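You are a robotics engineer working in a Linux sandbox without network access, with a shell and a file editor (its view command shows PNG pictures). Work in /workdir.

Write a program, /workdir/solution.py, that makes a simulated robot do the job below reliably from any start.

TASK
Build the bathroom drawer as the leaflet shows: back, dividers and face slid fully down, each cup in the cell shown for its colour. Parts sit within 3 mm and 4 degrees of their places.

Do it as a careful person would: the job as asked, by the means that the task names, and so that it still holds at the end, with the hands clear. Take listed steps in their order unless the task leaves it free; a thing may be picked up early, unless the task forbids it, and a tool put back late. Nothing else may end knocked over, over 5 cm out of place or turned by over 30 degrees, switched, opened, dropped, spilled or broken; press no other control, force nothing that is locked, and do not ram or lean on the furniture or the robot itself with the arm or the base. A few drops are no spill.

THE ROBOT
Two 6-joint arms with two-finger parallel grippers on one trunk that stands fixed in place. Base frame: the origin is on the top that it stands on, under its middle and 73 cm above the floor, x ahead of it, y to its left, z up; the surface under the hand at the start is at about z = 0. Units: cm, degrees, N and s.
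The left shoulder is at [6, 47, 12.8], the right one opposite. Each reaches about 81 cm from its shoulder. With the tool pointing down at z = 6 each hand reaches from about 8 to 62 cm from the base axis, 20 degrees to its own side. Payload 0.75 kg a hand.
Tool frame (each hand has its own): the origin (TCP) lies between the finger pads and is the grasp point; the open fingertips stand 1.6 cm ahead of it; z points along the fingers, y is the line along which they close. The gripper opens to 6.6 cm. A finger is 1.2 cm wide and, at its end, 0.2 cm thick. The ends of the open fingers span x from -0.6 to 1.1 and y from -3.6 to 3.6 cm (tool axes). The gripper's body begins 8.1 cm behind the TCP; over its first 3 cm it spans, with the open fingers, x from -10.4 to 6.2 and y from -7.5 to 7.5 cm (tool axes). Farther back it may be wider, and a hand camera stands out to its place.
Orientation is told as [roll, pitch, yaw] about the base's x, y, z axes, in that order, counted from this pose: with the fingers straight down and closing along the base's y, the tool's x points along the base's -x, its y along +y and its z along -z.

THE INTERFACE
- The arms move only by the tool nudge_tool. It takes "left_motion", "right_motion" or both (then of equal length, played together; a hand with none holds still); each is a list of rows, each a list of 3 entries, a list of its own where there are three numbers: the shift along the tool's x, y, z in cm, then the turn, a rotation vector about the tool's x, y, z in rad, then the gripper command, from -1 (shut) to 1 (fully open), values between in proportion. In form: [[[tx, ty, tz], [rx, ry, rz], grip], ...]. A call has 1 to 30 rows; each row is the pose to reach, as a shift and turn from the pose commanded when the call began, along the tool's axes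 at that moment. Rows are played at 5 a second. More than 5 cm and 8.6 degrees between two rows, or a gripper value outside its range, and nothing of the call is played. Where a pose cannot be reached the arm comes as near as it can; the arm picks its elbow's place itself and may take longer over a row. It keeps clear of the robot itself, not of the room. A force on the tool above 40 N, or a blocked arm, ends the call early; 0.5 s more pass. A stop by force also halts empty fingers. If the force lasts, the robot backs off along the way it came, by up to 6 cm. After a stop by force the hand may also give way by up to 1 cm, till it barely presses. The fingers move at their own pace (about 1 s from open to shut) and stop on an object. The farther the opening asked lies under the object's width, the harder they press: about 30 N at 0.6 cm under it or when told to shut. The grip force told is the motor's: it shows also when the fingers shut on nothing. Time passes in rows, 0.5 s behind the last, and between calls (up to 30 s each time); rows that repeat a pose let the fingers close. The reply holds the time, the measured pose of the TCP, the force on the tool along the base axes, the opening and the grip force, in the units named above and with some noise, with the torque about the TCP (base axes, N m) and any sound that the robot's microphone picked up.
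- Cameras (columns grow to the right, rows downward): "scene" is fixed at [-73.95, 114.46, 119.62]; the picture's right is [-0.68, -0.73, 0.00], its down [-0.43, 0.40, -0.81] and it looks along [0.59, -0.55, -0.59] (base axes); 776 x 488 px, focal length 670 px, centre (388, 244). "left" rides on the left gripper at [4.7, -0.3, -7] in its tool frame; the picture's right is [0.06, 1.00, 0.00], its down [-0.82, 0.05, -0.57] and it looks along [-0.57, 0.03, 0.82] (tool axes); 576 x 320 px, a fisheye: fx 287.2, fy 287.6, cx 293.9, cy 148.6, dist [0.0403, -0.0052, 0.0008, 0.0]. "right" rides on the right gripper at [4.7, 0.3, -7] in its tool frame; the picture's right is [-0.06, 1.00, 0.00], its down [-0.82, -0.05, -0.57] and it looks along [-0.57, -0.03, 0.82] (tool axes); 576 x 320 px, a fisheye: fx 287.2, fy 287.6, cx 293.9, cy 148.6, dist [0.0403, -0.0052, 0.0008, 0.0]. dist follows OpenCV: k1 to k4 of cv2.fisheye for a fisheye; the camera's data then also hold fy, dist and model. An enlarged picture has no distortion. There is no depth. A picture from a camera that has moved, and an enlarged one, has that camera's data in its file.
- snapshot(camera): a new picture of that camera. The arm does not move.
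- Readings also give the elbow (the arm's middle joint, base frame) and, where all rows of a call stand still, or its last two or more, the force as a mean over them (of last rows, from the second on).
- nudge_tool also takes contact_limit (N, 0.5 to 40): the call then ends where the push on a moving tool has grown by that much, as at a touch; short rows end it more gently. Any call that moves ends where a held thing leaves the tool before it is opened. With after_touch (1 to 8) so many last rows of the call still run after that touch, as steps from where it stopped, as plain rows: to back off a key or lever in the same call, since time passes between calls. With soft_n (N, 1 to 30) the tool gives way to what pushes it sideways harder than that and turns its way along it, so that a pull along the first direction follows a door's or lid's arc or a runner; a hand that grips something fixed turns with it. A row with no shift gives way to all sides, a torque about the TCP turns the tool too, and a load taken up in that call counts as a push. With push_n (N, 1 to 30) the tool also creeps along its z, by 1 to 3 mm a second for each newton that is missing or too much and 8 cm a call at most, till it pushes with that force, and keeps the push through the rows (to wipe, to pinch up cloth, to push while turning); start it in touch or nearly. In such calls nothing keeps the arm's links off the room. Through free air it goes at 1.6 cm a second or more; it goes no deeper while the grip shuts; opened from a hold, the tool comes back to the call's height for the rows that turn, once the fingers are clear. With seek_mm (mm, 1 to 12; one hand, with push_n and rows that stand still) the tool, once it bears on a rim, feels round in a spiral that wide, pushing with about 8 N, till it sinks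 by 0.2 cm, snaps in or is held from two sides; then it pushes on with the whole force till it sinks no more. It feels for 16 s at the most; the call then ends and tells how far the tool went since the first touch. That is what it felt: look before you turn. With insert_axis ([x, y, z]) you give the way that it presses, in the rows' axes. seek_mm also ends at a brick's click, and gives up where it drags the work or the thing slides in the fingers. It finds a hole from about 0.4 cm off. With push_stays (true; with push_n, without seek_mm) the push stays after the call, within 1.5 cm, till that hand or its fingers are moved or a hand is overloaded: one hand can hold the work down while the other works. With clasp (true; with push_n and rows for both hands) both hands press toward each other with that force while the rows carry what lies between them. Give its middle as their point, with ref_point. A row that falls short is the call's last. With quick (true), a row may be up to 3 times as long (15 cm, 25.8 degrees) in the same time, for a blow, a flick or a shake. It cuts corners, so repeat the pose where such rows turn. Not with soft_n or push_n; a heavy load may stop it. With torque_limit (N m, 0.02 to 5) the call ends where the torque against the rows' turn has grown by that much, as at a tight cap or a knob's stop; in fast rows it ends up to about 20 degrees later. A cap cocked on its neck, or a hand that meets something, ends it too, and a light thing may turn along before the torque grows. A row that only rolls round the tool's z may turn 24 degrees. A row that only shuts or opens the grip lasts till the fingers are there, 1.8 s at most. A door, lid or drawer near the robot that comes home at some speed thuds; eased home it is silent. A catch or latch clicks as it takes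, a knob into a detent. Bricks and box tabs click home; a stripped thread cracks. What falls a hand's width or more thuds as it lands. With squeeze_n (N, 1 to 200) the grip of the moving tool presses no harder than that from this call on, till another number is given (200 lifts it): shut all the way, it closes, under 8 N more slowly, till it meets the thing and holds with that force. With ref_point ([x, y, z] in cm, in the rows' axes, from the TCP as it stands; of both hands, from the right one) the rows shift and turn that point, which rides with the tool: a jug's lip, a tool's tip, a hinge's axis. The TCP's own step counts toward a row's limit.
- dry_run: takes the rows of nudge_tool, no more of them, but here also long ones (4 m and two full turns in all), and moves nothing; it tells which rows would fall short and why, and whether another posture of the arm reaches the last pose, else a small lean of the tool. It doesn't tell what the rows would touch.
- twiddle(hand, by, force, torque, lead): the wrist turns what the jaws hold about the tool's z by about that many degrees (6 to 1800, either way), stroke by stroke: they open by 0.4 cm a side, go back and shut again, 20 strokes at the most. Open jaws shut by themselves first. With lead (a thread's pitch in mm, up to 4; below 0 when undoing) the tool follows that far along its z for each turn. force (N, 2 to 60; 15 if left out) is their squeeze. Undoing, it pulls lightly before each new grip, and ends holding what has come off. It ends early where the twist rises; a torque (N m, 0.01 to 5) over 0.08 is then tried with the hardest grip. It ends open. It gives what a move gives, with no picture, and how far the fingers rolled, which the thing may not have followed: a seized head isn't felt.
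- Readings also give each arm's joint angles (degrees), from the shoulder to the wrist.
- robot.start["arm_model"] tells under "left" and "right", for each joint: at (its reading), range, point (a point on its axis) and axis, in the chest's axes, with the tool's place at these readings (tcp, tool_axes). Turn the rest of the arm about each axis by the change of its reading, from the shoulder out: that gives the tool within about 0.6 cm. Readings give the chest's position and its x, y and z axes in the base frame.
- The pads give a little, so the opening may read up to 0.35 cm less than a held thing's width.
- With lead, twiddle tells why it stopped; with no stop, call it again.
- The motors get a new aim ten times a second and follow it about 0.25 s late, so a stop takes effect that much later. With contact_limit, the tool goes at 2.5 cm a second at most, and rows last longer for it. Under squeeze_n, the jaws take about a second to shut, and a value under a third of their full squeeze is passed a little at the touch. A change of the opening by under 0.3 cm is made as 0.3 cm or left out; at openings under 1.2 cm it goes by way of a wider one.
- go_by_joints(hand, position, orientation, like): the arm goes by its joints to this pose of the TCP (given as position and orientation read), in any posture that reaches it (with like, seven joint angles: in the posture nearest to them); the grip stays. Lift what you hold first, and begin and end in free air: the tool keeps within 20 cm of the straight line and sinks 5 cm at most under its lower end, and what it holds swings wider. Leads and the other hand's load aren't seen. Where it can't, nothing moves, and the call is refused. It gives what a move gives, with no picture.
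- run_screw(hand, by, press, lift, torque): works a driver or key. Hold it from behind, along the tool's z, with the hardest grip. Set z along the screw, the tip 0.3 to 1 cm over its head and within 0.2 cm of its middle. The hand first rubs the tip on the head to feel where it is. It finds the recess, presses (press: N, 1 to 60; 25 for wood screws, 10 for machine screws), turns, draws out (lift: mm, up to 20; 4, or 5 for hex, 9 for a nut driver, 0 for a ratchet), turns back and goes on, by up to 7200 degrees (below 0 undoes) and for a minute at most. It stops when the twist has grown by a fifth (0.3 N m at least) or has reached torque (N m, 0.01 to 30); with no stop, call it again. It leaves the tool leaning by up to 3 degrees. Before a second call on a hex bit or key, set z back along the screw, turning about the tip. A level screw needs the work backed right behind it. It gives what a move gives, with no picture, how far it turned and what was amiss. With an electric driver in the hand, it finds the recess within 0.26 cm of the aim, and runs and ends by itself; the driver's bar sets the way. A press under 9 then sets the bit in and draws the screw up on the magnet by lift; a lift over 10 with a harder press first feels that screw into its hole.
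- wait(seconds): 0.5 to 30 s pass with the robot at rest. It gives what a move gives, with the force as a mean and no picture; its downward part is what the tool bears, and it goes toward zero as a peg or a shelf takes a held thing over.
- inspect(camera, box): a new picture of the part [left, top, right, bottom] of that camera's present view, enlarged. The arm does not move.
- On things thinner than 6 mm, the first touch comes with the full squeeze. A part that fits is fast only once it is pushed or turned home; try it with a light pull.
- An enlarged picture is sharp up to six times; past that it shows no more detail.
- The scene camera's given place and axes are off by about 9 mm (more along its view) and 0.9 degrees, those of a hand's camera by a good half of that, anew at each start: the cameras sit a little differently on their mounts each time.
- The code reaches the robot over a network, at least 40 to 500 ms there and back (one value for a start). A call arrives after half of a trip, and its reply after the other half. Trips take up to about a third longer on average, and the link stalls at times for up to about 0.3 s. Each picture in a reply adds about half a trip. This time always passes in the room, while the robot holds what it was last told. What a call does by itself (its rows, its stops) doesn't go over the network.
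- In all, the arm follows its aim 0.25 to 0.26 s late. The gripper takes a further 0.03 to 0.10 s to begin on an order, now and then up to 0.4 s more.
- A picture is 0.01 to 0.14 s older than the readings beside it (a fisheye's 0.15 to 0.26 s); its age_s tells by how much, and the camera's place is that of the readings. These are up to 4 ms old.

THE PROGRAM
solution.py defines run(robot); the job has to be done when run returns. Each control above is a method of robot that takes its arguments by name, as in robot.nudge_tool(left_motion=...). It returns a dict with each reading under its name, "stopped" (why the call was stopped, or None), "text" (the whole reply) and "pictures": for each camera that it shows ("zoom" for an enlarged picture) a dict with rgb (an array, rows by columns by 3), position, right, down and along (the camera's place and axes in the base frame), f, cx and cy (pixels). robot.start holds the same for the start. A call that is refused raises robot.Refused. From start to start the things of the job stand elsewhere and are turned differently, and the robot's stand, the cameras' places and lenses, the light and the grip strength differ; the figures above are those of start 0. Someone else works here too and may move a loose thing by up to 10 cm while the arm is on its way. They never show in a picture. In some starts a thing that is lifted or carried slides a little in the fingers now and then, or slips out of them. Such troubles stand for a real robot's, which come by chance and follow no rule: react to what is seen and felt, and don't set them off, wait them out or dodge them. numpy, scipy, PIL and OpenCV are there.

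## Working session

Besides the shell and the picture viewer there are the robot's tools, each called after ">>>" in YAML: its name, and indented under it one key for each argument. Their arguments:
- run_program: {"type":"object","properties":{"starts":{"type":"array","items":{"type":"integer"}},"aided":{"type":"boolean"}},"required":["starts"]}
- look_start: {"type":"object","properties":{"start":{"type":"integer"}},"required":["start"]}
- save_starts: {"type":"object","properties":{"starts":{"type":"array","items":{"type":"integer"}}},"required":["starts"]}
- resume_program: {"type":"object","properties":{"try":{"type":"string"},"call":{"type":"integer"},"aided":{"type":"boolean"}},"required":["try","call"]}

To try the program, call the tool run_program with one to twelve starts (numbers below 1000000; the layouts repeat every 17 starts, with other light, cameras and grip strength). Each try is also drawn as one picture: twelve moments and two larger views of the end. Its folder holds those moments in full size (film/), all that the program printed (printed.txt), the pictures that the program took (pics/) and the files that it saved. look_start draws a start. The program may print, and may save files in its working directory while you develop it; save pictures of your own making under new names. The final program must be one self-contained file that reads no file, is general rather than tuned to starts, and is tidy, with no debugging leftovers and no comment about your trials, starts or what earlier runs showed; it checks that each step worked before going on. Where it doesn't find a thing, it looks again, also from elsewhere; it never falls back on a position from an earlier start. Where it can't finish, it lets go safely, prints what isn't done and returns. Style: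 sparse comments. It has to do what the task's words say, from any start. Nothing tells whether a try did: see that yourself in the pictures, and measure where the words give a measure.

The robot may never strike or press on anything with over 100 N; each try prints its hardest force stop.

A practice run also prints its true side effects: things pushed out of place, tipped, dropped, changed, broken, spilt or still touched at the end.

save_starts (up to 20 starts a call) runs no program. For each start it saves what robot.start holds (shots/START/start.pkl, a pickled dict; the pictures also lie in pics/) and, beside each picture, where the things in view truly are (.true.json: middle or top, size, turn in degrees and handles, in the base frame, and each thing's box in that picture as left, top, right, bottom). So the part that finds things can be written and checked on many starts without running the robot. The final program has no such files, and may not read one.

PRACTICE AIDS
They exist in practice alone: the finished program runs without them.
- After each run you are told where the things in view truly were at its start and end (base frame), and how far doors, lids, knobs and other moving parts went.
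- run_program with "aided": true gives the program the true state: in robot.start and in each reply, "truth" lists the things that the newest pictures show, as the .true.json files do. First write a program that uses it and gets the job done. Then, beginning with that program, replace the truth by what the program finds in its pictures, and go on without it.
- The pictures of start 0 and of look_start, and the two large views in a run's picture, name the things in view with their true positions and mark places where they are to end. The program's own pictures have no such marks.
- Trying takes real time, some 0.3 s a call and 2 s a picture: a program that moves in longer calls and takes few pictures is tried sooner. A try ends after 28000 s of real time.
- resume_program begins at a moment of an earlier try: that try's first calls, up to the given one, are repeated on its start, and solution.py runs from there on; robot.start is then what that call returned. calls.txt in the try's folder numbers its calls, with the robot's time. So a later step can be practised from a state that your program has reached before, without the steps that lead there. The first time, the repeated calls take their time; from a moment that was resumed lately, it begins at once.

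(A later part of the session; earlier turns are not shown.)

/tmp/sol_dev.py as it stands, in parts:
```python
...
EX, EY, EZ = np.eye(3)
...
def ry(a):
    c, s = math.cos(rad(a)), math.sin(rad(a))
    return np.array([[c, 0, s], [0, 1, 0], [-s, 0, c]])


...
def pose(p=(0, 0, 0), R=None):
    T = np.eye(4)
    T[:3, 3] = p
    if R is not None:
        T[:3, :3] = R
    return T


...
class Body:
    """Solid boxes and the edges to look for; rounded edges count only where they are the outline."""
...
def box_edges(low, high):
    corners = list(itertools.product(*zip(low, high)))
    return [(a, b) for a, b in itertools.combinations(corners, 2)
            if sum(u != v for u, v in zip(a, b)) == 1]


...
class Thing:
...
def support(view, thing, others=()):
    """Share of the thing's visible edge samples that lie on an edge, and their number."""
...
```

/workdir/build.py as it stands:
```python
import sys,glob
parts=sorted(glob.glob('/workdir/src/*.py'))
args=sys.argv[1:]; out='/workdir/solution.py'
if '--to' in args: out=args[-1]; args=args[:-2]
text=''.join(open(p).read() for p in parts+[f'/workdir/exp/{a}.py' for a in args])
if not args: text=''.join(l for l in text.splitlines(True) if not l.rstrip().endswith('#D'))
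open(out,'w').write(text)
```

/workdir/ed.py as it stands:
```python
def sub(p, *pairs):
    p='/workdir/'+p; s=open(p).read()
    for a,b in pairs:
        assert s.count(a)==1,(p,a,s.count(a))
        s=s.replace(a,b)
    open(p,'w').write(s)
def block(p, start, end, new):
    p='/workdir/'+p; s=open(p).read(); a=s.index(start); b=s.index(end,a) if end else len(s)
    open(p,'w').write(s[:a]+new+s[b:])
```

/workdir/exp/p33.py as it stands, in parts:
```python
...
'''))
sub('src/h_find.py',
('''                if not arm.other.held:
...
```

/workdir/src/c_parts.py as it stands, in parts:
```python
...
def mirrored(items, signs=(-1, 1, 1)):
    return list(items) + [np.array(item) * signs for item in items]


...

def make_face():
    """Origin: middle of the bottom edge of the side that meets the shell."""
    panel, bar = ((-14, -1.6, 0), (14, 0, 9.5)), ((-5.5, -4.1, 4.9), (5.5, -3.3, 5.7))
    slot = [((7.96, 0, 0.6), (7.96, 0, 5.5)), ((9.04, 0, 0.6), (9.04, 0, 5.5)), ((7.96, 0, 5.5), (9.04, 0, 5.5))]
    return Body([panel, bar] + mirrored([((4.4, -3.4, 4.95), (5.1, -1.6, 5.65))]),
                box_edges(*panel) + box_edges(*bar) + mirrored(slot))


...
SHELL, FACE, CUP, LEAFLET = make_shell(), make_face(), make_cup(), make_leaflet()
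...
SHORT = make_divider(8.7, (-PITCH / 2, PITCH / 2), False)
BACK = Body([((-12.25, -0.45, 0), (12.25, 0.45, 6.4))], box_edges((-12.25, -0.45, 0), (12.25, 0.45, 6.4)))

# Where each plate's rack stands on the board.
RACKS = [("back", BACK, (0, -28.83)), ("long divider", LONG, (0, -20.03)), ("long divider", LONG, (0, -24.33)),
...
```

```bash
cd /workdir && cat src/h*.py src/i*.py
```

```text
# ---------------------------------------------------------------- finding loose things

def resting_poses(body):
    if body is CUP:
        turns = [rz(a) for a in range(0, 90, 15)] + [rz(a) @ ry(88) for a in range(0, 360, 15)]
    elif body is FACE:
        turns = [rz(a) @ rx(t) for a in range(0, 360, 6) for t in (0, 65, 80, 105, 124, -90)]
    else:
        turns = [rz(a) @ rx(t) for a in range(0, 180, 6) for t in (0, 180, 90, -90, 70, -70, 110, -110)]
    return [resting(body, R) for R in turns]


def look_alikes(thing):
    """Poses that fill the same space as the thing's own but differ from it."""
    body = thing.body
    if body is CUP:
        turns = [np.eye(3), rx(180), rx(90), rx(-90), ry(90), ry(-90)]
    else:
        turns = [np.eye(3)] if body is BACK else [np.eye(3), ry(180)]
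    middle = body.middle if body is CUP else body.solid[0].mean(0)
    return [thing.T @ pose(middle - R @ middle, R) for R in turns]


def tealness(colours):
    r, g, b = np.asarray(colours, float).T + 8
    return np.log((g + b) / (2 * r))


CUP_WALLS = np.array([rz(a) @ (x, y, z) for a in range(0, 360, 90) for x in (2.1, 2.6) for y in (-1, 0, 1) for z in (3.5, 4.5, 5.4)])
CELLS = list(itertools.product(range(4), range(3)))


class Finder(Scene):
    def sighted(self, arm, things):
        return arm.picture(np.vstack([apply(t.T, t.body.corners) for t in things]))

    def go_to_best(self, arm, options):
        for q, _ in options[:5]:
            try:
                self.go(arm, q, 2.5)
                return True
            except NoWay:
                continue
        return False

    def go_to_vantage(self, arm, things, also=()):
        """Takes the camera to where it tells most about the poses of some things, rather not twice to one place."""
        blank, used = arm.blank_view(), [eye for thing, eye in self.eyes if thing is things[0]]
        size = max(np.linalg.norm(t.body.high - t.body.low) for t in things)
        options = self.viewpoints(arm, things[0].middle, (14 + 0.25 * size, 23 + 0.4 * size), (20, 85), 70, 3, also)

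        def doubt(option):
            blank.T = option[1]
            grazing = 1 - abs(unit(blank.T[:3, 3] - things[0].middle) @ things[0].T[:3, 1])
            stale = sum(math.exp(-(np.linalg.norm(eye - blank.T[:3, 3]) / 12) ** 2) for eye in used)
            return (sum(vagueness(blank, t, self.things) for t in things) * (1 + np.abs(option[0] - arm.q).max() / 500)
                    * (1 + 2 * grazing ** 2 * (things[0].body is not CUP)) * (1 + stale))
        if not self.go_to_best(arm, sorted(options, key=doubt)):
            return False
        self.eyes.append((things[0], (arm.tool @ arm.linkage.mount)[:3, 3]))
        return True

    def nearer_first(self, point):
        return sorted(self.arms, key=lambda arm: np.linalg.norm(point - arm.given.shoulder))

    def view_thing(self, thing, *also):
        """A close picture of a thing by whichever free hand can take one."""
        for arm in self.nearer_first(thing.middle):
            if not arm.held:
                self.park(arm.other)
                if self.go_to_vantage(arm, [thing, *also]):
                    return self.sighted(arm, [thing, *also])
        raise NoWay(f"no camera can be brought to the {thing.name}")

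    def view_spot(self, point, count, steep=(45, 88)):
        """Wide pictures of a spot from different sides."""
        views = []
        for arm in self.nearer_first(point):
            if arm.held:
                continue
            self.park(arm.other)
            options = self.viewpoints(arm, point, (26, 36), steep, 40, 4)
            while options and len(views) < count:
                options.sort(key=lambda o: -min([np.linalg.norm(o[1][:3, 3] - v.T[:3, 3]) for v in views] + [30]) - o[1][2, 3] / 4)
                if not self.go_to_best(arm, options):
                    break
                views.append(arm.picture())
            if len(views) == count:
                break
        return views

    def refit(self, views, thing, shift=0.4, turn=3.0, poses=None):
        """Fits a loose thing to the pictures, from its pose or the best of several; returns how well it fits."""
        others, results = [t for t in self.things if t is not thing], []
        for T in poses or [thing.T]:
            thing.T = T
            search([(v, thing) for v in views], Free(thing, thing.middle, [shift, shift, 0.6 * shift], turn), others, 6, 1500, 3)
            fit, shown = fit_of(views, thing, others), sum(len(visible_samples(v, thing, others)) for v in views)
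            results.append((fit, (fit - 0.35) * shown, thing.T))
        fit, _, thing.T = max(results, key=lambda r: r[1])
        dbg(views, [thing], others, f"refit {thing.name} " + " ".join(f"{r[0]:.2f}" for r in results))  #D
        return fit

    def find_loose(self, views, body, spots, known, count, apart):
        """Fitted poses of a loose body that lie clear of known things, with their fits, best first."""
        for view in views:
            explain(view, known)
        found, room = [], Room([t for t in known if t.body is not BOARD] + [self.stands])
        for T in self.candidates(views, body, resting_poses(body), spots, count, apart):
            thing = Thing(body, T)
            best = self.facing(views, thing.middle, 3)
            turn = 9 if body is CUP else 4
            search([(v, thing) for v in best], Free(thing, thing.middle, [0.6, 0.6, 0.4], turn), known, 4, 1200, 2)
            if room.clearance(moved_balls(thing.T, body_balls(body))) > -1:
                found.append((fit_of(self.facing(views, thing.middle, 4), thing, known), thing))
        for view in views:
            explain(view, [])
        return sorted(found, key=lambda f: -f[0])

    def examine(self, thing):
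        """Looks closely at a loose thing; tells whether it is there."""
        view = self.view_thing(thing)
        before = thing.T
        if self.refit([view], thing, 0.5, 7 if thing.body is CUP else 2, look_alikes(thing)) < 0.55:
            thing.T = before
            return False
        if thing.body is CUP:
            points = apply(thing.T, CUP_WALLS)
            seen = view.shows(view.project(points))
            for other in self.things:
                seen &= ~hidden_by(other.body.boxes, other.T, points, view.T[:3, 3])
            if seen.sum() < 4:
                return False
            thing.colour = "teal" if np.median(tealness(view.colours(view.project(points[seen])))) > 0.18 else "white"
            print("  cup", thing.colour, np.median(tealness(view.colours(view.project(points[seen])))).round(2), thing.middle.round(1))  #D
        return True

    def discover(self, views, body, name, spots, wanted):
        """Adds up to so many things of a kind that the pictures suggest and a close look confirms."""
        found, tried = [], []
        for fit, thing in self.find_loose(views, body, spots, self.things, wanted + 3, 4 if body is CUP else 3):
            if fit > 0.42 and all(np.linalg.norm(thing.middle - t.middle) > 4 for t in tried):
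                thing.name = name
                tried.append(thing)
        self.things += tried
        for thing in tried:
            if len(found) < wanted and self.examine(thing):
                found.append(thing)
            else:
                self.things.remove(thing)
        return found

    def seek(self, body, name, near, wanted=1, views=()):
        """Looks for things of a kind, first round a spot and then all over the top."""
        step, found = 0.8 if body is CUP else 1.2, []
        further = sorted(([x, y, 2] for x in (20, 36) for y in range(-44, 45, 22)), key=lambda p: np.linalg.norm(p - near))
        for k, spot in enumerate([near] * (1 + bool(views)) + further):
            old = k == 0 and views
            reach = 30 if old and body is CUP else 16
            spots = grid((max(spot[0] - reach, 3), min(spot[0] + reach, 52)), (spot[1] - reach, spot[1] + reach), step)
            pictures = self.facing(views, near, 7 if body is CUP else 4) if old else self.view_spot(np.array(spot, float), 2)
            if pictures:
                found += self.discover(pictures, body, name, spots, wanted - len(found))
            if len(found) == wanted:
                break
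        return found

    def find_leaflet(self):
        R = ry(-60) @ rz(-90)
        rests = [pose([*-(rz(a) @ R @ LEAFLET.middle)[:2], 0.33], rz(a) @ R) for a in range(-15, 16, 3)]
        spots, views = grid((48, 68), (-50, 60), 0.8), list(self.views)
        for y in (None, 32, 20, 44, 0, -20, -40):
            if y is not None:
                views = self.view_spot(np.array([50.0, y, 8]), 2, (25, 55))
            for view in views:
                explain(view, self.things)
            scores = sweep(views, LEAFLET, rests, spots, 6, 120)
            k, n = np.unravel_index(scores.argmax(), scores.shape)
            leaflet = Thing(LEAFLET, shifted(rests[k], spots[n]), "leaflet")
            best = sorted(views, key=lambda v: -len(visible_samples(v, leaflet, self.things)))[:4]
            fit = search([(v, leaflet) for v in best], sliding(leaflet, leaflet.middle, 0.6, 2), self.things, 4, 600)
            print("  leaflet", y, round(fit, 2), leaflet.T[:3, 3].round(1))  #D
            if fit > 0.48:
                pattern = self.read_leaflet(leaflet)
                if pattern:
                    self.things.append(leaflet)
                    return pattern
        raise Trouble("the leaflet could not be read")

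    def read_leaflet(self, leaflet):
        """The colour that the drawing from above shows for each cell that takes a cup."""
        cells = np.array([(11.95 + 1.985 * column, 5 + 1.985 * row, 0) for column, row in CELLS])
        middle = apply(leaflet.T, cells.mean(0))
        arm = self.nearer_first(middle)[0]
        self.park(arm.other)
        options = self.viewpoints(arm, middle, (22, 30), (25, 60), 60, 3)
        if not self.go_to_best(arm, sorted(options, key=lambda o: -unit(o[1][:3, 3] - middle) @ leaflet.T[:3, 2])):
            return None
        view = arm.picture(apply(leaflet.T, [(4, -1, 0), (23, -1, 0), (4, 16, 0), (23, 16, 0)]))
        fit = search([(view, leaflet)], Free(leaflet, middle, 0.4, 1), self.things, 6, 2500)
        patch = np.array([(x, y, 0) for x in (-0.35, 0, 0.35) for y in (-0.35, 0, 0.35)])
        uv = view.project(apply(leaflet.T, cells[:, None] + patch))
        shades = np.median(tealness(view.colours(uv)).reshape(len(CELLS), -1), 1)
        order = np.argsort(-shades)
        steps = -np.diff(shades[order])
        dbg([view], [leaflet], self.things, f"leaflet {fit:.2f} {shades[order].round(2)}")  #D
        if fit < 0.5 or not view.shows(uv).all() or min(steps[1], steps[3]) < 2 * max(steps[0], steps[2], 0.06):
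            return None
        return {CELLS[k]: colour for k, colour in zip(order, ("teal", "teal", "white", "white"))}

    def take_stock(self):
        """Finds every part of the kit and reads where the cups go."""
        self.survey()
        checkpoint(self, "surveyed")  #D
        self.find_parts()

    def find_parts(self):
        self.pattern = self.find_leaflet()
        self.unseen = [lump([((8, -70, 0), (70, 70, 9))])]
        for thing in [t for t in self.things if t.body in (BACK, LONG, SHORT, FACE)]:
            if fit_of(self.views, thing, self.things) < (0.55 if thing.body is FACE else 0.3):
                self.things.remove(thing)
                self.seek(thing.body, thing.name, thing.middle, 1, self.views)
        self.seek(CUP, "cup", apply(self.board.T, [-5, 26, 3]), 4, self.views)
        self.unseen = []


# ---------------------------------------------------------------- handling parts

def squared(grip, in_hand):
    """A part's pose in the hand once the pads have centred it and turned it flat between them."""
    D = in_hand @ grip.T
    return pose(D[:3, 3] * (1, 0, 1), ry(deg(math.atan2(D[0, 2], D[2, 2])))) @ inv(grip.T)


def actual_grip(arm):
    grip = copy.copy(arm.grip)
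    grip.T, grip.kind, grip.skew, grip.spare = inv(arm.in_hand), None, 0, 0.04
    return grip


def corner_offsets(thing, T):
    """How far a thing's corners lie from where they would in the pose T, along that pose's axes."""
    return apply(inv(T) @ thing.T, thing.body.corners) - thing.body.corners


class Handler(Finder):
    @property
    def drawer(self):
        return [self.shell] + [t for t in self.things if t.goal]

    def room_for(self, thing):
        return Room([self.stands] + [t for t in self.things if t is not thing])

    def place_drawer(self, T):
        motion = T @ inv(self.shell.T)
        for thing in self.drawer:
            thing.T = motion @ thing.T

    def fit_drawer(self, views, T, shift, turn):
        """Fits the drawer to the pictures from a first guess; returns how well it fits, and its pose."""
        self.place_drawer(T)
        drawer = self.drawer
        search([(v, t) for v in views for t in drawer], sliding(drawer, self.shell.middle, shift, turn), self.things, 5, 500, 2)
        shares = np.array([support(v, t, self.things) for v in views for t in drawer])
        whole = shares[:, 0] @ shares[:, 1] / max(shares[:, 1].sum(), 100)
        return max(whole, fit_of(views, self.shell, self.things, 0.5) - 0.05), self.shell.T

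    def track_drawer(self, views):
        """Follows small shifts of the drawer; tells whether the pictures still show it there."""
        start = self.shell.T
        fit, T = self.fit_drawer(views, start, 0.25, 0.8)
        if fit < 0.52:
            wider = self.fit_drawer(views, start, 0.7, 2.5)
            print("  drawer", round(fit, 2), "elsewhere", round(wider[0], 2), delta(start, wider[1]))  #D
            fit, T = wider if wider[0] > fit + 0.1 else (fit, T)
        self.place_drawer(T if fit > 0.36 else start)
        return fit > 0.36

    def find_drawer(self):
        """Looks for the drawer after it has been pushed aside."""
        start, middle = self.shell.T, self.shell.middle
        known = [t for t in self.things if t not in self.drawer]
        self.unseen = [lump([(SHELL.low - (10, 10, 0), SHELL.high + (10, 10, 0))], start)]
        try:
            for steep in (55, 88), (45, 70), (35, 88):
                views = self.view_spot(middle, 3, steep)
                guesses = self.shell_guesses(views, middle, yaw_of(start) + np.arange(-70, 71, 4), known) if views else []
                fit, T = max((self.fit_drawer(views, T, 0.7, 2.5) for T in guesses + [start] * bool(views)),
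                             key=lambda f: f[0], default=(0, start))
                print("  drawer found", len(views), round(fit, 2), delta(start, T))  #D
                self.drawer_lost = fit < 0.45
                self.place_drawer(start if self.drawer_lost else T)
                if not self.drawer_lost:
                    return
        finally:
            self.unseen = []
        raise Trouble("the drawer was not found again")

    def follow_drawer(self, views):
        before = self.shell.T
        shown = self.track_drawer(views)
        far, angle = gap(before, self.shell.T)
        if not shown or far > 1.5 or angle > 4:
            dbg(views, self.drawer, self.things, "drawer moved")  #D
            self.drawer_lost = True
            raise Trouble("the drawer has been moved")

    def measure(self, arm, with_drawer=True):
        """Finds by both cameras how the part sits in the hand, and where the drawer is."""
        part, drawer, others = arm.held, self.drawer * with_drawer, self.things
        views = [self.sighted(arm.other, [part] + drawer[:1]), arm.picture()]
        frees = [Free(v, v.arm.tool[:3, 3], 0.08, 0.2) for v in views]
        pairs = [(v, t) for v in views for t in [self.board] + drawer]
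        before = self.shell.T, arm.in_hand  #D
        if with_drawer:
            self.follow_drawer(views)
            frees.append(sliding(drawer, self.shell.middle, 0.3, 1))
            refine(pairs, frees, others, (4, 2.5))
        start, pivot, axes, results = part.T, arm.tool[:3, 3], arm.tool[:3, :3], []
        for wide in (1, 3.5):
            part.T = start
            slip = Free(part, pivot, [0.3 * wide, 0.08, 0.3 * wide], [0.7, 3.5 * wide, 0.7], axes)
            search([(v, part) for v in views], slip, others, 6, int(1500 * wide), 3)
            results.append((fit_of(views, part, others) - 0.02 * wide, part.T, slip))
        _, part.T, slip = max(results, key=lambda r: r[0])
        refine(pairs + [(v, part) for v in views], frees + [slip], others, (4, 2.5, 2.5))
        fit = fit_of(views, part, others, 0.5 if with_drawer else 1)
        dbg(views, [part] + drawer, others, f"measure {fit:.2f} {support(views[0], part, others)[0]:.2f} {support(views[1], part, others)[0]:.2f} ({results[0][0] - results[1][0]:+.2f}) {fit_of(views, self.shell, others):.2f} shell {delta(before[0], self.shell.T)} slid {delta(arm.tool, part.T @ inv(before[1]))}" + (f" at {delta(self.shell.T @ arm.seat, part.T)}" if with_drawer else ""))  #D
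        if fit < 0.45:
            part.T = start
            raise Trouble(f"the {part.name} does not show in the hand")
        arm.in_hand = inv(arm.tool) @ part.T

    def watch(self, arm, things, poses=()):
        """Brings the other hand's camera to a good view, out of the way of this arm in the given tool poses."""
        postures = [q for q in (arm.linkage.ik(T, 0) for T in poses) if q is not None]
        swept = [t for q in postures for t in arm_things(arm, q)]
        if not self.go_to_vantage(arm.other, things, swept):
            raise NoWay(f"no camera can be brought to the {things[0].name}")

    def close_on(self, arm, grip, thing):
        """Brings the open hand from in front of a thing into its grip and shuts it."""
        T, arm.grip = grip.on(thing), grip
        arm.move(backed(T, 3.2))
        arm.settle(backed(T, 3.2), 0.12, 2)
        if grip.opening - grip.width < 0.6:
            arm.settle(backed(T, 2.4), 0.06, 3)
            arm.ease(arm.line(T, 0.15))
        else:
            arm.move(T, 0.5, contact_limit=14)
        arm.settle(T, 0.15, 2)
        arm.set_grip(0, 12 if thing.body is CUP else 200)
        print("  gripped", arm.width, grip.width, delta(T, arm.tool), arm.force)  #D
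        if not grip.width - 0.45 < arm.width < grip.width + 0.4 + 0.05 * abs(grip.skew):
            raise Trouble(f"the {thing.name} is not in the fingers")
        arm.held, arm.in_hand = thing, squared(grip, inv(arm.tool) @ thing.T)

    def let_go(self, arm, opening):
        arm.held = None
        arm.set_grip(opening)
        arm.move(backed(arm.tool, 4))

    def lift(self, arm, gently=False):
        for height in (10, 8, 6, 4, 2):
            try:
                path = arm.line(shifted(arm.tool, height * EZ), 0.3 if gently else 0.7)
            except NoWay:
                continue
            return arm.ease(path) if gently else arm.follow(path)

    def pick(self, arm, grip, thing):
        self.park(arm.other)
        self.go(arm, arm.linkage.ik(backed(grip.on(thing), 6), 0.5), 1.5)
        arm.set_grip(grip.opening)
        before = thing.T
        fit = self.refit([self.sighted(arm, [thing])], thing, 0.15, 0.7)
        if fit < (0.35 if gap(before, thing.T)[0] < 0.3 else 0.45):
            thing.T = before
            arm.setbacks.append(arm.q)
            raise Trouble(f"the {thing.name} is not where it was")
        self.close_on(arm, grip, thing)
        self.lift(arm)

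    def hand_over(self, giver, grip, meeting_pose):
        taker, part = giver.other, giver.held
        self.go(giver, giver.linkage.ik(meeting_pose @ inv(giver.in_hand), 1))
        self.watch(giver, [part])
        self.measure(giver, False)
        if gap(part.T, meeting_pose)[0] > 0.4:
            giver.move(meeting_pose @ inv(giver.in_hand))
            self.measure(giver, False)
        if hands_apart(part.body, actual_grip(giver))[grip] < 0.5:
            raise Trouble(f"the {part.name} has slid in the fingers")
        taker.set_grip(grip.opening)
        self.go(taker, taker.linkage.ik(backed(part.T @ grip.T, 6), 1), 1.5)
        self.close_on(taker, grip, part)
        self.let_go(giver, giver.grip.opening)
        with contextlib.suppress(NoWay):
            self.park(giver)

    def set_down(self, arm, T):
        part = arm.held
        self.go(arm, arm.linkage.ik(shifted(T, 3 * EZ) @ inv(arm.in_hand), 0.5))
        self.watch(arm, [part], [T @ inv(arm.in_hand), backed(T @ inv(arm.in_hand), 4)])
        self.measure(arm, False)
        arm.move(shifted(T, 0.15 * EZ) @ inv(arm.in_hand), 0.4)
        self.let_go(arm, arm.grip.opening)
        part.T = T

    def align(self, arm, target):
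        """Holds the part at a pose in the drawer's frame."""
        for _ in range(3):
            if np.abs(corner_offsets(arm.held, self.shell.T @ target)).max() < 0.2:
                break
            T = self.shell.T @ target @ inv(arm.in_hand)
            if target[2, 3] > RIM or arm.held.body is CUP:
                arm.move(T, 0.5, contact_limit=18)
            else:
                arm.ease(arm.line(T, 0.2))
            arm.settle(T, 0.08, 2)
            self.measure(arm)

    def work_down(self, arm, seat, top, bottom, play):
        """Lowers the part slowly from one height over its seat to another while it feels from side to side."""
        half, poses = arm.held.body.high[0], []
        for k, t in enumerate(np.linspace(0, 1, 26)):
            x, y, turn = play * min(1, 5 * (1 - t)) * np.sin(2 * math.pi * k / np.array([10, 7, 12.5]))
            y = min(y, 0.05) if arm.held.body is FACE else y
            offset = pose([0.7 * x, y, top + (bottom - top) * t], rz(deg(turn / max(half, 6))))
            poses.append(self.shell.T @ seat @ offset @ inv(arm.in_hand))
        arm.ease(arm.joint_path(poses))

    def put_in(self, arm, goal):
        part = arm.held

        def plan():
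            cost, seat, release = placing(arm, actual_grip(arm), goal, self.shell, self.room_for(part))
            if cost == math.inf:
                raise NoWay(f"the {part.name} cannot be put in as it is held")
            return seat, release

        def tool_at(height):
            return self.shell.T @ shifted(seat, height * EZ) @ inv(arm.in_hand)

        def heights():
            self.measure(arm)
            return corner_offsets(part, self.shell.T @ seat)[:, 2]

        seat, release = plan()
        arm.seat = seat  #D
        hover = self.shell.T @ shifted(seat, goal.hover) @ inv(arm.in_hand)
        self.go(arm, arm.linkage.ik(hover, 0.5))
        if part.body is FACE:
            arm.settle(hover, 0.1, 3)
        self.watch(arm, [part, self.shell], [tool_at(release), backed(tool_at(release), 4)])
        self.measure(arm)
        release = plan()[1]
        for top, bottom in goal.gates:
            for attempt in range(4):
                start = min(top + 0.3, corner_offsets(part, self.shell.T @ seat)[:, 2].max())
                if attempt or start == top + 0.3:
                    start = top + 0.3
                    self.align(arm, shifted(seat, start * EZ))
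                self.work_down(arm, seat, start, bottom, (0.06 if part.body is CUP else 0.12) * (1 + 0.35 * attempt))
                h = heights()
                print("  GATE", top, attempt, h.min().round(2), h.max().round(2), arm.force)  #D
                if h.max() < (top + bottom) / 2:
                    break
                arm.ease(arm.line(tool_at(top + 0.4), 0.2))
                self.measure(arm)
            else:
                raise Trouble(f"the {part.name} keeps catching")
        for attempt in range(4):
            arm.ease(arm.line(tool_at(release + 0.1), 0.18))
            h = heights() - release
            print("  DOWN", attempt, release, h.min().round(2), h.max().round(2), arm.force)  #D
            if h.max() < (0.9 if part.body is CUP else 0.5) and np.ptp(h) < 0.45:
                break
            arm.ease(arm.line(tool_at(release + h.mean() + 0.4), 0.1))
        else:
            raise Trouble(f"the {part.name} does not slide down")
        self.let_go(arm, parting(arm.grip))
        part.T = self.shell.T @ seat
        self.check_seat(part, goal, self.sighted(arm.other, [self.shell, part]))

    def over_seat(self, part, goal):
        """Whether a part has left the fingers above the place where it is to go."""
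        apart = part.middle - apply(self.shell.T @ goal.poses[0], part.body.middle)
        return np.linalg.norm(apart[:2]) < 2.5 and all(arm.held is not part for arm in self.arms)

    def check_seat(self, part, goal, view=None):
        """Counts a part as built in if a picture, by default a new one, shows it in its seat."""
        seat = min(goal.poses, key=lambda T: gap(self.shell.T @ T, part.T)[1])
        if self.off_seat(part, seat, view or self.view_thing(part, self.shell)) < 0.3:
            part.T, part.goal = self.shell.T @ seat, goal
            return True
        return False

    def off_seat(self, part, seat, view):
        """How far a picture shows a part to stand over its seat; not a number if it does not show there."""
        drawer, others = self.drawer, self.things
        self.track_drawer([view])
        frees = [Free(view, view.arm.tool[:3, 3], 0.08, 0.2), sliding(drawer, self.shell.middle, 0.3, 1)]
        refine([(view, t) for t in [self.board] + drawer if t is not part], frees, others, (4, 2.5, 2.5))
        part.T = T = self.shell.T @ seat
        turn = 1.5 if part.body is CUP else [1.2, 2, 0.5]
        search([(view, part)], Free(part, part.middle, [0.08, 0.08, 0.6], turn, T[:3, :3]), others, 6, 1500, 3)
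        heights, fit = corner_offsets(part, T)[:, 2], fit_of([view], part, others, 0.5)
        dbg([view], [part], others, f"seated {fit:.2f} {heights.max():.2f} {delta(T, part.T)}")  #D
        if fit < (0.68 if part.body is CUP else 0.5) or heights.min() < -0.35:
            part.T = T
            return math.nan
        return heights.max()
```

```bash
cd /workdir && cat src/j*.py; cat exp/harness.py; cat dev.py
```

```text
# ---------------------------------------------------------------- building the drawer

class Job(Handler):
    drawer_lost = False

    def goals(self):
        rim, throat = (RIM - FLOOR, 5.7), (5.8, 5.0)
        goals = [Goal("back", BACK, (0, BACK_ROW, FLOOR), (0, 180), [rim, throat])]
        goals += [Goal("long divider", LONG, (0, y, FLOOR), (0, 180), [rim, throat]) for y in LONG_ROWS[::-1]]
        goals += [Goal("short divider", SHORT, (x, MIDDLE_ROW, FLOOR), (90, 270), [rim, (2.2, 1.4)]) for x in (0, -PITCH, PITCH)]
        for (column, row), colour in sorted(self.pattern.items(), key=lambda c: -abs(c[0][0] - 1.5) - abs(c[0][1] - 1)):
            goals.append(Goal(colour + " cup", CUP, cell_middle(column, row), range(0, 360, 90), [(4.5, 3.7)], colour))
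        return goals + [Goal("face", FACE, (0, 0, 0), (0,), [(5.4, 4.0)])]

    def clutter(self, thing):
        """Everything but a thing itself and the surfaces that it can rest on."""
        fixed = [lump(self.stands.body.solid[1:]), lump(BOARD.solid[1:], self.board.T)]
        return Room(fixed + [t for t in self.things if t not in (thing, self.board)])

    def free_spots(self, body, R, room):
        """Poses in which a body turned by R rests level and well clear of other things, the roomiest first."""
        rest, found = resting(body, R), []
        for spot in grid((10, 46), (-44, 45), 3):
            grounds = self.ground(1.3 * (apply(rest, body.corners) * (1, 1, 0)) + spot)
            T = shifted(rest, spot + grounds[0] * EZ)
            spare = room.clearance(moved_balls(shifted(T, 0.5 * EZ), body_balls(body)))
            if np.ptp(grounds) == 0 and spare > 1.5:
                found.append((min(spare, 4) - abs(spot[1]) / 15, T))
        return [T for _, T in sorted(found, key=lambda f: -f[0])]

    def relay(self, cup, firsts, lasts, room):
        """The cheapest way to stand a cup where a hand that can put it in gets hold of it."""
        firsts, lasts = cheapest(firsts), cheapest(lasts)
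        best = math.inf, None, None
        for spot in self.free_spots(CUP, np.eye(3), self.clutter(cup))[:24:2]:
            for yaw in range(0, 90, 30):
                T = spot @ pose(R=rz(yaw))
                again = min((cost + picking(arm, grip, Thing(CUP, T), room) for cost, arm, grip in lasts[:12]), default=math.inf)
                for (cost, arm, grip), quarter in itertools.product(firsts[:40], range(4)):
                    if cost + again + RELAY < best[0]:
                        there = T @ pose(R=rz(90 * quarter))
                        total = cost + setting_down(arm, grip, there, room) + again + RELAY
                        best = min(best, (total, [(arm, grip, None)], there), key=lambda b: b[0])
        return best

    def plan(self, goal, thing):
        """Cost, holds and, for a cup, a stop on the way, of the best way to bring a thing to its goal."""
        nearer = self.nearer_first(thing.middle)[0]
        if not nearer.held and np.linalg.norm(thing.middle - nearer.given.shoulder) < 25:
            self.park(nearer)
        room, holds = self.room_for(thing), list(itertools.product(self.arms, grips_of(goal.body)))
        firsts = [(0, arm, actual_grip(arm)) for arm in self.arms if arm.held] or first_holds(self.arms, thing, room)
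        ways = [(cost + placing(arm, grip, goal, self.shell, room)[0], [(arm, grip, None)], None) for cost, arm, grip in firsts]
        best = min(ways + [(math.inf, None, None)], key=lambda w: w[0])
        if best[0] > HANDOVER + 2:
            lasts = [(placing(arm, grip, goal, self.shell, room)[0], arm, grip) for arm, grip in holds]
            lasts = [hold for hold in lasts if hold[0] < math.inf]
            if goal.body is CUP:
                best = min(best, self.relay(thing, firsts, lasts, room), key=lambda w: w[0])
            cost, steps = best_chain(goal.body, firsts, lasts, room, best[0])
            best = (cost, steps, None) if steps else best
        if best[1] is None and firsts and firsts[0][1].held:
            passed_on = [(grip.cost + 2 * HANDOVER, firsts[0][1].other, grip) for grip in grips_of(goal.body) if not grip.inserts]
            best = *best_chain(goal.body, firsts, passed_on, room), None
        return best

    def loose_parts(self, goal):
        return [t for t in self.things if t.body is goal.body and t.colour == goal.colour and not t.goal]

    def lose(self, thing):
        self.things.remove(thing)
        self.missing.append(thing)

    def choose(self, goal):
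        """A part for the goal, seen just now, with the plan for it."""
        for arm in self.arms:
            if arm.held:
                return arm.held, self.plan(goal, arm.held)
        for _ in range(4):
            while self.missing:
                thing = self.missing.pop()
                self.seek(thing.body, thing.name, thing.middle * (1, 1, 0) + 3 * EZ)
            if not self.loose_parts(goal):
                self.seek(goal.body, goal.name, self.shell.middle)
            parts = [t for t in self.loose_parts(goal) if self.over_seat(t, goal)] or self.loose_parts(goal)
            plans = sorted(((t, self.plan(goal, t)) for t in parts), key=lambda p: p[1][0])
            if not plans:
                break
            thing, before = plans[0][0], plans[0][0].T
            if not self.examine(thing):
                self.lose(thing)
            elif thing in self.loose_parts(goal):
                far, angle = gap(before, thing.T)
                return (thing, self.plan(goal, thing)) if far > 0.3 or angle > 2 else plans[0]
        raise Trouble(f"no {goal.name} was found")

    def advance(self, goal):
        """Brings a part to its goal, or to a stop on the way there."""
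        if self.drawer_lost:
            self.find_drawer()
        for part in self.loose_parts(goal):
            if self.over_seat(part, goal) and any(self.check_seat(part, goal) for _ in range(2)):
                return
        thing, (cost, steps, stop) = self.choose(goal)
        if cost == math.inf:
            raise NoWay(f"no way was found to bring the {goal.name} to its place")
        print(goal.name, round(cost, 1), [(a.side, g.T[:3, 3].round(1).tolist(), round(180 - tilt_of(g.T))) + (f'sk{g.skew}',) * bool(g.skew) for a, g, _ in steps], "" if stop is None else stop[:3, 3])  #D
        arm, grip, _ = steps[0]
        if not arm.held:
            self.pick(arm, grip, thing)
        for arm, grip, meeting_pose in steps[1:]:
            self.hand_over(arm.other, grip, meeting_pose)
        if stop is not None:
            self.set_down(arm, stop)
        elif arm.grip.inserts:
            self.put_in(arm, goal)

    def recover(self, goal=None):
        """Notes what has been dropped and brings both hands into free air."""
        self.left.call("wait", seconds=1.0)
        for arm in self.arms:
            if arm.held and arm.width < arm.grip.width - 0.45:
                print("  DROPPED", arm.held.name, arm.held.middle)  #D
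                part, arm.held = arm.held, None
                if arm.other.held is not part and not (goal and self.over_seat(part, goal)):
                    self.lose(part)
        for arm in sorted(self.arms, key=lambda a: bool(a.held)):
            if not arm.held and arm.opening == 0:
                arm.set_grip(arm.grip.opening)
            if Room(self.obstacles(arm)).clearance(arm_balls(arm, arm.q, carried_balls(arm))) < 1.0:
                if arm.held:
                    self.lift(arm, True)
                else:
                    arm.move(backed(arm.tool, 4))

    def is_done(self, goal):
        return any(t.goal and t.goal.key == goal.key for t in self.things)

    def fit_part(self, goal):
        trouble, self.eyes, self.left.setbacks, self.right.setbacks = None, [], [], []
        for _ in range(12):
            try:
                if trouble:
                    self.recover(goal)
                trouble = None
                self.advance(goal)
            except Trouble as new:
                print("  TROUBLE", new)  #D
                trouble = new
            if self.is_done(goal):
                return
            checkpoint(self, "again")  #D
        raise trouble or Trouble(f"the {goal.name} could not be brought to its place")

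    def standing_proud(self):
        """The parts that two last looks at the drawer and then two close ones all show over their seats."""
        views, proud = self.view_spot(self.shell.middle, 2, (50, 70)), []
        for part in self.drawer[1:]:
            seat = inv(self.shell.T) @ part.T
            close_looks = (self.view_thing(part, self.shell) for _ in range(2))
            with contextlib.suppress(Trouble):
                if all(self.off_seat(part, seat, view) > 0.4 for view in itertools.chain(views, close_looks)):
                    proud.append(part.name)
            part.T = self.shell.T @ seat
        return proud

    def put_aside(self, arm):
        """Lets go of a part on a free spot, or else on what is under it."""
        part, grip = arm.held, actual_grip(arm)
        room, turns = self.room_for(part), [rz(a) @ R for R in (np.eye(3), part.T[:3, :3]) for a in range(0, 360, 45)]
        spots = (T for R in turns for T in self.free_spots(part.body, R, self.clutter(part))[:20])
        spot = next((T for T in spots if setting_down(arm, grip, T, room) < math.inf), None)
        with contextlib.suppress(Trouble):
            if spot is not None:
                self.go(arm, arm.linkage.ik(shifted(spot, 4 * EZ) @ grip.T))
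            corners = apply(part.T, part.body.corners)
            arm.move(shifted(arm.tool, (self.ground(corners) - corners[:, 2]).max() * EZ), 0.3, contact_limit=5)
        self.let_go(arm, grip.opening)

    def finish(self):
        with contextlib.suppress(Trouble):
            self.recover()
        for arm in sorted(self.arms, key=lambda a: not a.held):
            with contextlib.suppress(Trouble):
                if arm.held:
                    self.put_aside(arm)
            with contextlib.suppress(Trouble):
                self.park(arm)

    def build(self):
        """Fits the parts in the leaflet's order; returns what is not done."""
        goals = self.goals()
        for k, goal in enumerate(goals):
            if self.is_done(goal):  #D
                continue  #D
            checkpoint(self, goal.name)  #D
            try:
                self.fit_part(goal)
            except Trouble as trouble:
                return f"{', '.join(g.name for g in goals[k:])} ({trouble})"
        checkpoint(self, "last look")  #D
        return ", ".join(f"{name} is not fully down" for name in self.standing_proud())


def run(robot):
    job = Job(robot)
    try:
        job.take_stock()
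        undone = job.build()
    except Trouble as trouble:
        undone = f"the drawer ({trouble})"
    job.finish()
    print(f"Not done: {undone}" if undone else "The drawer is built.")


# ---- development harness: records every call, saves overlays and checkpoints
import pickle, time as _time, json as _json, os as _os, traceback as _tb
class Recorder:
    def __init__(s, robot):
        s._r=robot; s.start=robot.start; s.Refused=robot.Refused; s.log=[]; s.t0=_time.time(); s.first=0; s.clock=0
    def __getattr__(s,name):
        def f(**kw):
            try: r=getattr(s._r,name)(**kw)
            except s.Refused as e:
                s.log.append((name,kw,e.args)); print('REFUSED',name,str(e)[:150]); raise
            q=dict(r); q['pictures']={k:{a:(b if a!='rgb' else cv2.imencode('.png',b,[cv2.IMWRITE_PNG_COMPRESSION,1])[1]) for a,b in p.items()} for k,p in (r.get('pictures') or {}).items()}
            s.clock=r.get('clock',s.clock)
            if r.get('stopped'): print('  STOP',len(s.log)+s.first,name,str(r['stopped'])[:160])
            odd={k:v for k,v in r.items() if 'sound' in k or 'hear' in k}
            if odd: print('  SOUND',len(s.log)+s.first,odd)
            s.log.append((name,kw,q)); return r
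        return f
    def save(s,extra=None): pickle.dump((s.start,s.log,extra),open('rec.pkl','wb'))
def tilt_of(T):
    return math.degrees(math.acos(max(-1, min(1, T[2, 2]))))
def delta(A,B):
    D=inv(A)@B; return '['+' '.join(f'{10*v:.1f}' for v in D[:3,3])+'mm '+' '.join(f'{v:.1f}' for v in deg(rotvec(D[:3,:3])))+'d]'
_N=[0]
def dbg(views,things,others,label):
    ims=[]
    for view in views:
        im=np.ascontiguousarray(view.rgb[...,::-1])
        for t in things:
            keep=visible_samples(view,t,others)
            if len(keep)<3: continue
            off,w,P,G=match_edges(view,t,keep,2.5)
            for p,o,ww in zip(view.project(P),off,w):
                cv2.circle(im,(int(round(p[0]*4)),int(round(p[1]*4))),4,(0,255,0) if ww>0 and abs(o)<1.2 else (0,0,255),-1,cv2.LINE_AA,2)
        ims.append(im)
    _N[0]+=1; im=np.hstack(ims); cv2.putText(im,f'{_N[0]} '+label[:40],(4,16),0,0.55,(255,255,0),1,cv2.LINE_AA)
    _os.makedirs('d',exist_ok=True); cv2.imwrite(f'd/{_N[0]:03d}.jpg',im); print(f'  #{_N[0]}',label)
_CONST=dict(SHELL=SHELL,FACE=FACE,CUP=CUP,LEAFLET=LEAFLET,LONG=LONG,SHORT=SHORT,BACK=BACK,BOARD=BOARD)
class _P(pickle.Pickler):
    def persistent_id(s,o):
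        if isinstance(o,Recorder): return 'robot'
        if isinstance(o,type) and globals().get(o.__name__) is o and not o.__module__.startswith(('scipy','numpy')): return 'class:'+o.__name__
        for k,v in _CONST.items():
            if o is v: return k
class _U(pickle.Unpickler):
    def persistent_load(s,k): return REC if k=='robot' else globals()[k.replace('class:','')]
def checkpoint(job,name):
    n=len(REC.log)+REC.first; print(f'== call {n} t={REC.clock} {name}')
    keep=job.views
    if name!='surveyed': job.views=[]
    for v in job.views: v.maps={}
    with open(f'ck{n}.pkl','wb') as f: _P(f).dump((name,job))
    job.views=keep
_run=run
def run(robot):
    global REC
    np.set_printoptions(precision=2,suppress=True,linewidth=170)
    REC=Recorder(robot)
    import sys; out=sys.stdout; sys.stdout=open('log.txt','w',buffering=1)
    try:
        if robot.start.get('clock',0)>1:
            folder,n=open('/workdir/resume.txt').read().split(); REC.first=int(n)
            name,job=_U(open(f'/workdir/runs/{folder}/ck{n}.pkl','rb')).load()
            if name=='surveyed': job.find_parts()
            print('Not done:',job.build()); job.finish()
        else: _run(REC)
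    except Exception: print(_tb.format_exc()[-900:])
    finally:
        REC.save(); print('calls',len(REC.log),'pics',sum(c[0]=='inspect' for c in REC.log),'t',REC.clock,'real',round(_time.time()-REC.t0),'cpu',round(_time.process_time()))
        sys.stdout.close(); sys.stdout=out; L=open('log.txt').read().splitlines()
        print(' | '.join([l.strip()[:70] for l in L if l.startswith(('  TROUBLE','  DROPPED'))][:5]+[l[:200] for l in L if l.startswith(('Not done','The dr'))]+[l[:150] for l in L[-3:] if 'Error' in l or 'Trouble' in l or 'NoWay' in l]+L[-1:]))
import pickle, json, glob, sys, time
import numpy as np, cv2
np.set_printoptions(precision=3,suppress=True,linewidth=170)
def load(*names):
    g={}
    for n in names: exec(compile(open(f'/workdir/src/{n}.py').read(),n,'exec'),g)
    return g
def montage(ims, cols, out, size=None):
    if size: ims=[cv2.resize(i,size,interpolation=cv2.INTER_AREA) for i in ims]
    h=max(i.shape[0] for i in ims); w=max(i.shape[1] for i in ims)
    rows=(len(ims)+cols-1)//cols
    M=np.zeros((rows*h,cols*w,3),np.uint8)
    for k,i in enumerate(ims):
        M[k//cols*h:k//cols*h+i.shape[0],k%cols*w:k%cols*w+i.shape[1]]=i
    cv2.imwrite(out,M)
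def overlay(g,view,things,others=(),label='',scale=1):
    im=np.ascontiguousarray(view.rgb[...,::-1])
    if scale!=1: im=cv2.resize(im,None,fx=scale,fy=scale,interpolation=cv2.INTER_CUBIC)
    for t in things:
        keep=g['visible_samples'](view,t,others)
        if len(keep)<3: continue
        off,w,P,G=g['match_edges'](view,t,keep,2.5)
        for uv,o,ww in zip(view.project(P),off,w):
            c=(0,255,0) if ww>0 and abs(o)<1.2 else (0,0,255)
            p=(uv+0.5)*scale-0.5
            cv2.circle(im,(int(round(p[0]*4)),int(round(p[1]*4))),4,c,-1,cv2.LINE_AA,2)
    cv2.putText(im,label,(4,16),0,0.55,(255,255,0),1,cv2.LINE_AA)
    return im
def allsrc(): return load(*[p.split('/')[-1][:-3] for p in sorted(glob.glob('/workdir/src/*.py'))])
def decode(p):
    p=dict(p); p['rgb']=cv2.imdecode(p['rgb'],1); return p
def scene_from(g,run):
    start,log,X=pickle.load(open(f'/workdir/runs/{run}/rec.pkl','rb'))
    class R: pass
    R.start=start; s=g['Scene'](R); arms={a.side:a for a in s.arms}
    for a in s.arms: a.linkage=g['Linkage'](a.given,a.linkage.given_mount,X['errors'][a.side]); a.q=a.linkage.ik(g['pose']([24,34*np.sign(a.given.shoulder[1]),30],g['DOWN']))
    B={'board':'BOARD','back':'BACK','long divider':'LONG','short divider':'SHORT','face':'FACE','shell':'SHELL','leaflet':'LEAFLET'}
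    s.things=[g['Thing'](g[B.get(n,'CUP')],T,n) for n,T in X['things']]; s.board=s.things[0]; s.shell=[t for t in s.things if t.name=='shell'][0]
    pics=[c[2]['pictures']['zoom'] for c in log if c[0]=='inspect']
    for side,read,T,q,others in X['views']:
        p=[p for p in pics if np.abs(p['position']-read[:3,3]).max()<1e-6][0]
        v=g['View'](decode(p)); v.T=T; v.q=q; v.arm=arms[side]; v.blocked=v.arm.finger_mask(v); v.others=[g['lump'](b,T) for b,T in others]; s.views.append(v)
    s.mounts={a:(a.linkage.mount,g['whitener'](np.zeros((6,6)),.05,.3)) for a in s.arms}
    return s
def truth_of(g,s,st):
    tr=json.load(open(f'/workdir/shots/{st%17}/pics/000_scene.true.json'))['things']
    b=[o for o in tr if 'board' in o['name']]; b=b[0] if b else dict(centre=[31.5,4],yaw=-90)
    F=s.board.T@g['inv'](g['pose']([*b['centre'][:2],0],g['rz'](b['yaw']+90)))
    return [(o['name'],g['apply'](F,o['centre']),o['yaw'],o['tilt']) for o in tr]
SURVEYS={int(r.split('start')[1]):r.split('/')[-1] for r in sorted(glob.glob('/workdir/runs/00[78]_*'))}
def harness():
    import subprocess; subprocess.run([sys.executable,'/workdir/build.py','harness','--to','/tmp/sol_dev.py'])
    g={'__name__':'sol'}; exec(compile(open('/tmp/sol_dev.py').read(),'/tmp/sol_dev.py','exec'),g); return g
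def restore_job(g,run,n):
    class R: pass
    g['REC']=R()
    return g['_U'](open(f'/workdir/runs/{run}/ck{n}.pkl','rb')).load()[1]
def views_in(g,job,run,first=0):
    """call number -> View with the pose that the job's calibration gives"""
    start,log,X=pickle.load(open(f'/workdir/runs/{run}/rec.pkl','rb')); out={}; last=start
    for n,(name,kw,r) in enumerate(log):
        if name=='inspect':
            for a in job.arms: a.note(last)
            arm=getattr(job,kw['camera']); v=g['View'](decode(r['pictures']['zoom']))
            v.arm,v.q=arm,arm.joints_at(v.read@g['inv'](arm.linkage.given_mount),arm.q); v.T=arm.linkage.fk(v.q)@arm.linkage.mount
            v.blocked,v.others=arm.finger_mask(v),g['arm_things'](arm.other); out[n+1+first]=v
        elif isinstance(r,dict) and 'clock' in r: last=r
    return out
```

```bash
cd /workdir && cat > /tmp/e.py <<'EOF'
import sys; sys.path.insert(0,'/workdir')
from ed import *
sub('src/c_parts.py',
('''def make_face():''','''def make_back_corners(back, cut=0.4):
    """What tells the back's bottom from its top: the lower corners are cut off, the upper ones sharp."""
    x, y, z = back.high
    paths = [np.linspace((x - 0.8 * cut, y, 0.2 * cut), (x - 0.2 * cut, y, 0.8 * cut), 4)]
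    paths += [np.linspace((x, y, z), end, 3) for end in ((x - 0.6 * cut, y, z), (x, y, z - 0.6 * cut))]
    return Body(back.boxes, mirrored(mirrored([e for p in paths for e in zip(p, p[1:])]), (1, -1, 1)))


def make_face():'''),
('''box_edges((-12.25, -0.45, 0), (12.25, 0.45, 6.4)))
''','''box_edges((-12.25, -0.45, 0), (12.25, 0.45, 6.4)))
BACK_CORNERS = make_back_corners(BACK)
'''))
sub('src/h_find.py',
('''            return False
        if thing.body is CUP:
            points''','''            return False
        if thing.body is BACK:
            others = [t for t in self.things if t is not thing]
            print("  back", [(round(support(view, Thing(BACK_CORNERS, T), others)[0], 2), T[2, 2].round(2)) for T in (thing.T, thing.T @ pose(BACK.high[2] * EZ, ry(180)))])  #D
            thing.T = max(thing.T, thing.T @ pose(BACK.high[2] * EZ, ry(180)),
                          key=lambda T: support(view, Thing(BACK_CORNERS, T), others)[0] + 0.25 * T[2, 2])
        if thing.body is CUP:
            points'''))
EOF
python /tmp/e.py && python build.py harness && grep -n "== call" runs/025_start82/log.txt | head -5; grep -n "== call" runs/028_start95/log.txt | head; echo "025_start82 83" > resume.txt; ls runs | tail -30
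```

```text
1:== call 52 t=143.0 surveyed
12:== call 67 t=207.7 back
21:== call 83 t=258.4 again
47:== call 161 t=455.2 long divider
72:== call 224 t=590.1 long divider
1:== call 49 t=159.2 surveyed
12:== call 64 t=234.5 back
21:== call 82 t=274.6 again
33:== call 112 t=358.6 again
48:== call 143 t=465.0 again
79:== call 231 t=730.1 long divider
109:== call 297 t=889.7 long divider
131:== call 345 t=1004.9 short divider
155:== call 407 t=1136.4 short divider
179:== call 470 t=1270.9 short divider
024_start60
024_start61
024_start63
024_start65
025_start68
025_start69
025_start71
025_start72
025_start74
025_start76
025_start77
025_start79
025_start80
025_start81
025_start82
025_start84
026_start79
027_start81
028_start100
028_start101
028_start85
028_start86
028_start88
028_start90
028_start91
028_start95
028_start96
028_start97
028_start98
028_start99
```

```bash
cd /workdir && echo 'Job.goals = lambda self, f=Job.goals: f(self)[:1]' >> solution.py
```

```text
(no output)
```

>>> resume_program:
  try: "025_start82"
  call: 83

```text
start 82: the program ran to its end; ended at 1020 s after 259 calls; force stops 0; side effects: none; picture: runs/029_start82/film.png
truly, at the start (base frame, cm): drawer shell middle [33.6, 7.2, 4.7], turned 94.0 degrees; drawer back middle [31.5, -24.8, 4.4], turned 0.0 degrees; long divider middle [31.5, -16.0, 3.5], turned 0.0 degrees; long divider middle [31.5, -20.3, 3.5], turned 0.0 degrees; short divider middle [33.5, 23.0, 3.5], turned 0.0 degrees; short divider middle [33.5, 27.0, 3.5], turned 0.0 degrees; short divider middle [33.5, 31.0, 3.5], turned 0.0 degrees; square cup middle [14.1, 27.3, 3.7], turned -97.0 degrees; square cup middle [19.2, 41.7, 4.3], turned -15.0 degrees; square cup middle [42.9, 38.5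, 4.3], turned -90.0 degrees; square cup middle [26.5, 41.2, 4.3], turned -91.0 degrees; bathroom drawer face middle [31.5, -31.3, 6.0], turned 0.0 degrees; leaflet middle [56.8, 42.0, 13.3], turned -90.0 degrees; drawer kit board middle [31.5, 4.0, 1.4], turned -90.0 degrees
truly, at the end (base frame, cm): drawer shell middle [33.6, 7.2, 4.7], turned 94.0 degrees; drawer back middle [31.3, -24.8, 4.4], turned 0.0 degrees; long divider middle [31.5, -16.0, 3.5], turned 0.0 degrees; long divider middle [31.5, -20.3, 3.5], turned 0.0 degrees; short divider middle [33.5, 23.0, 3.5], turned 0.0 degrees; short divider middle [33.5, 27.0, 3.5], turned 0.0 degrees; short divider middle [33.5, 31.0, 3.5], turned 0.0 degrees; square cup middle [14.1, 27.3, 3.7], turned -97.0 degrees; square cup middle [19.2, 41.7, 4.3], turned -15.0 degrees; square cup middle [42.9, 38.5, 4.3], turned -90.0 degrees; square cup middle [26.5, 41.2, 4.3], turned -91.0 degrees; bathroom drawer face middle [31.5, -31.3, 6.0], turned 0.0 degrees; leaflet middle [56.8, 42.0, 13.3], turned -90.0 degrees
TROUBLE the back does not show in the hand | DROPPED back [24.45  6.88 13.84] | TROUBLE the back is not in the fingers | TROUBLE no way was found to bring the back to its place | TROUBLE no way was found to bring the back to its place | Not done: back (no way was found to bring the back to its place) | calls 259 pics 68 t 1020.1 real 753 cpu 212
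```

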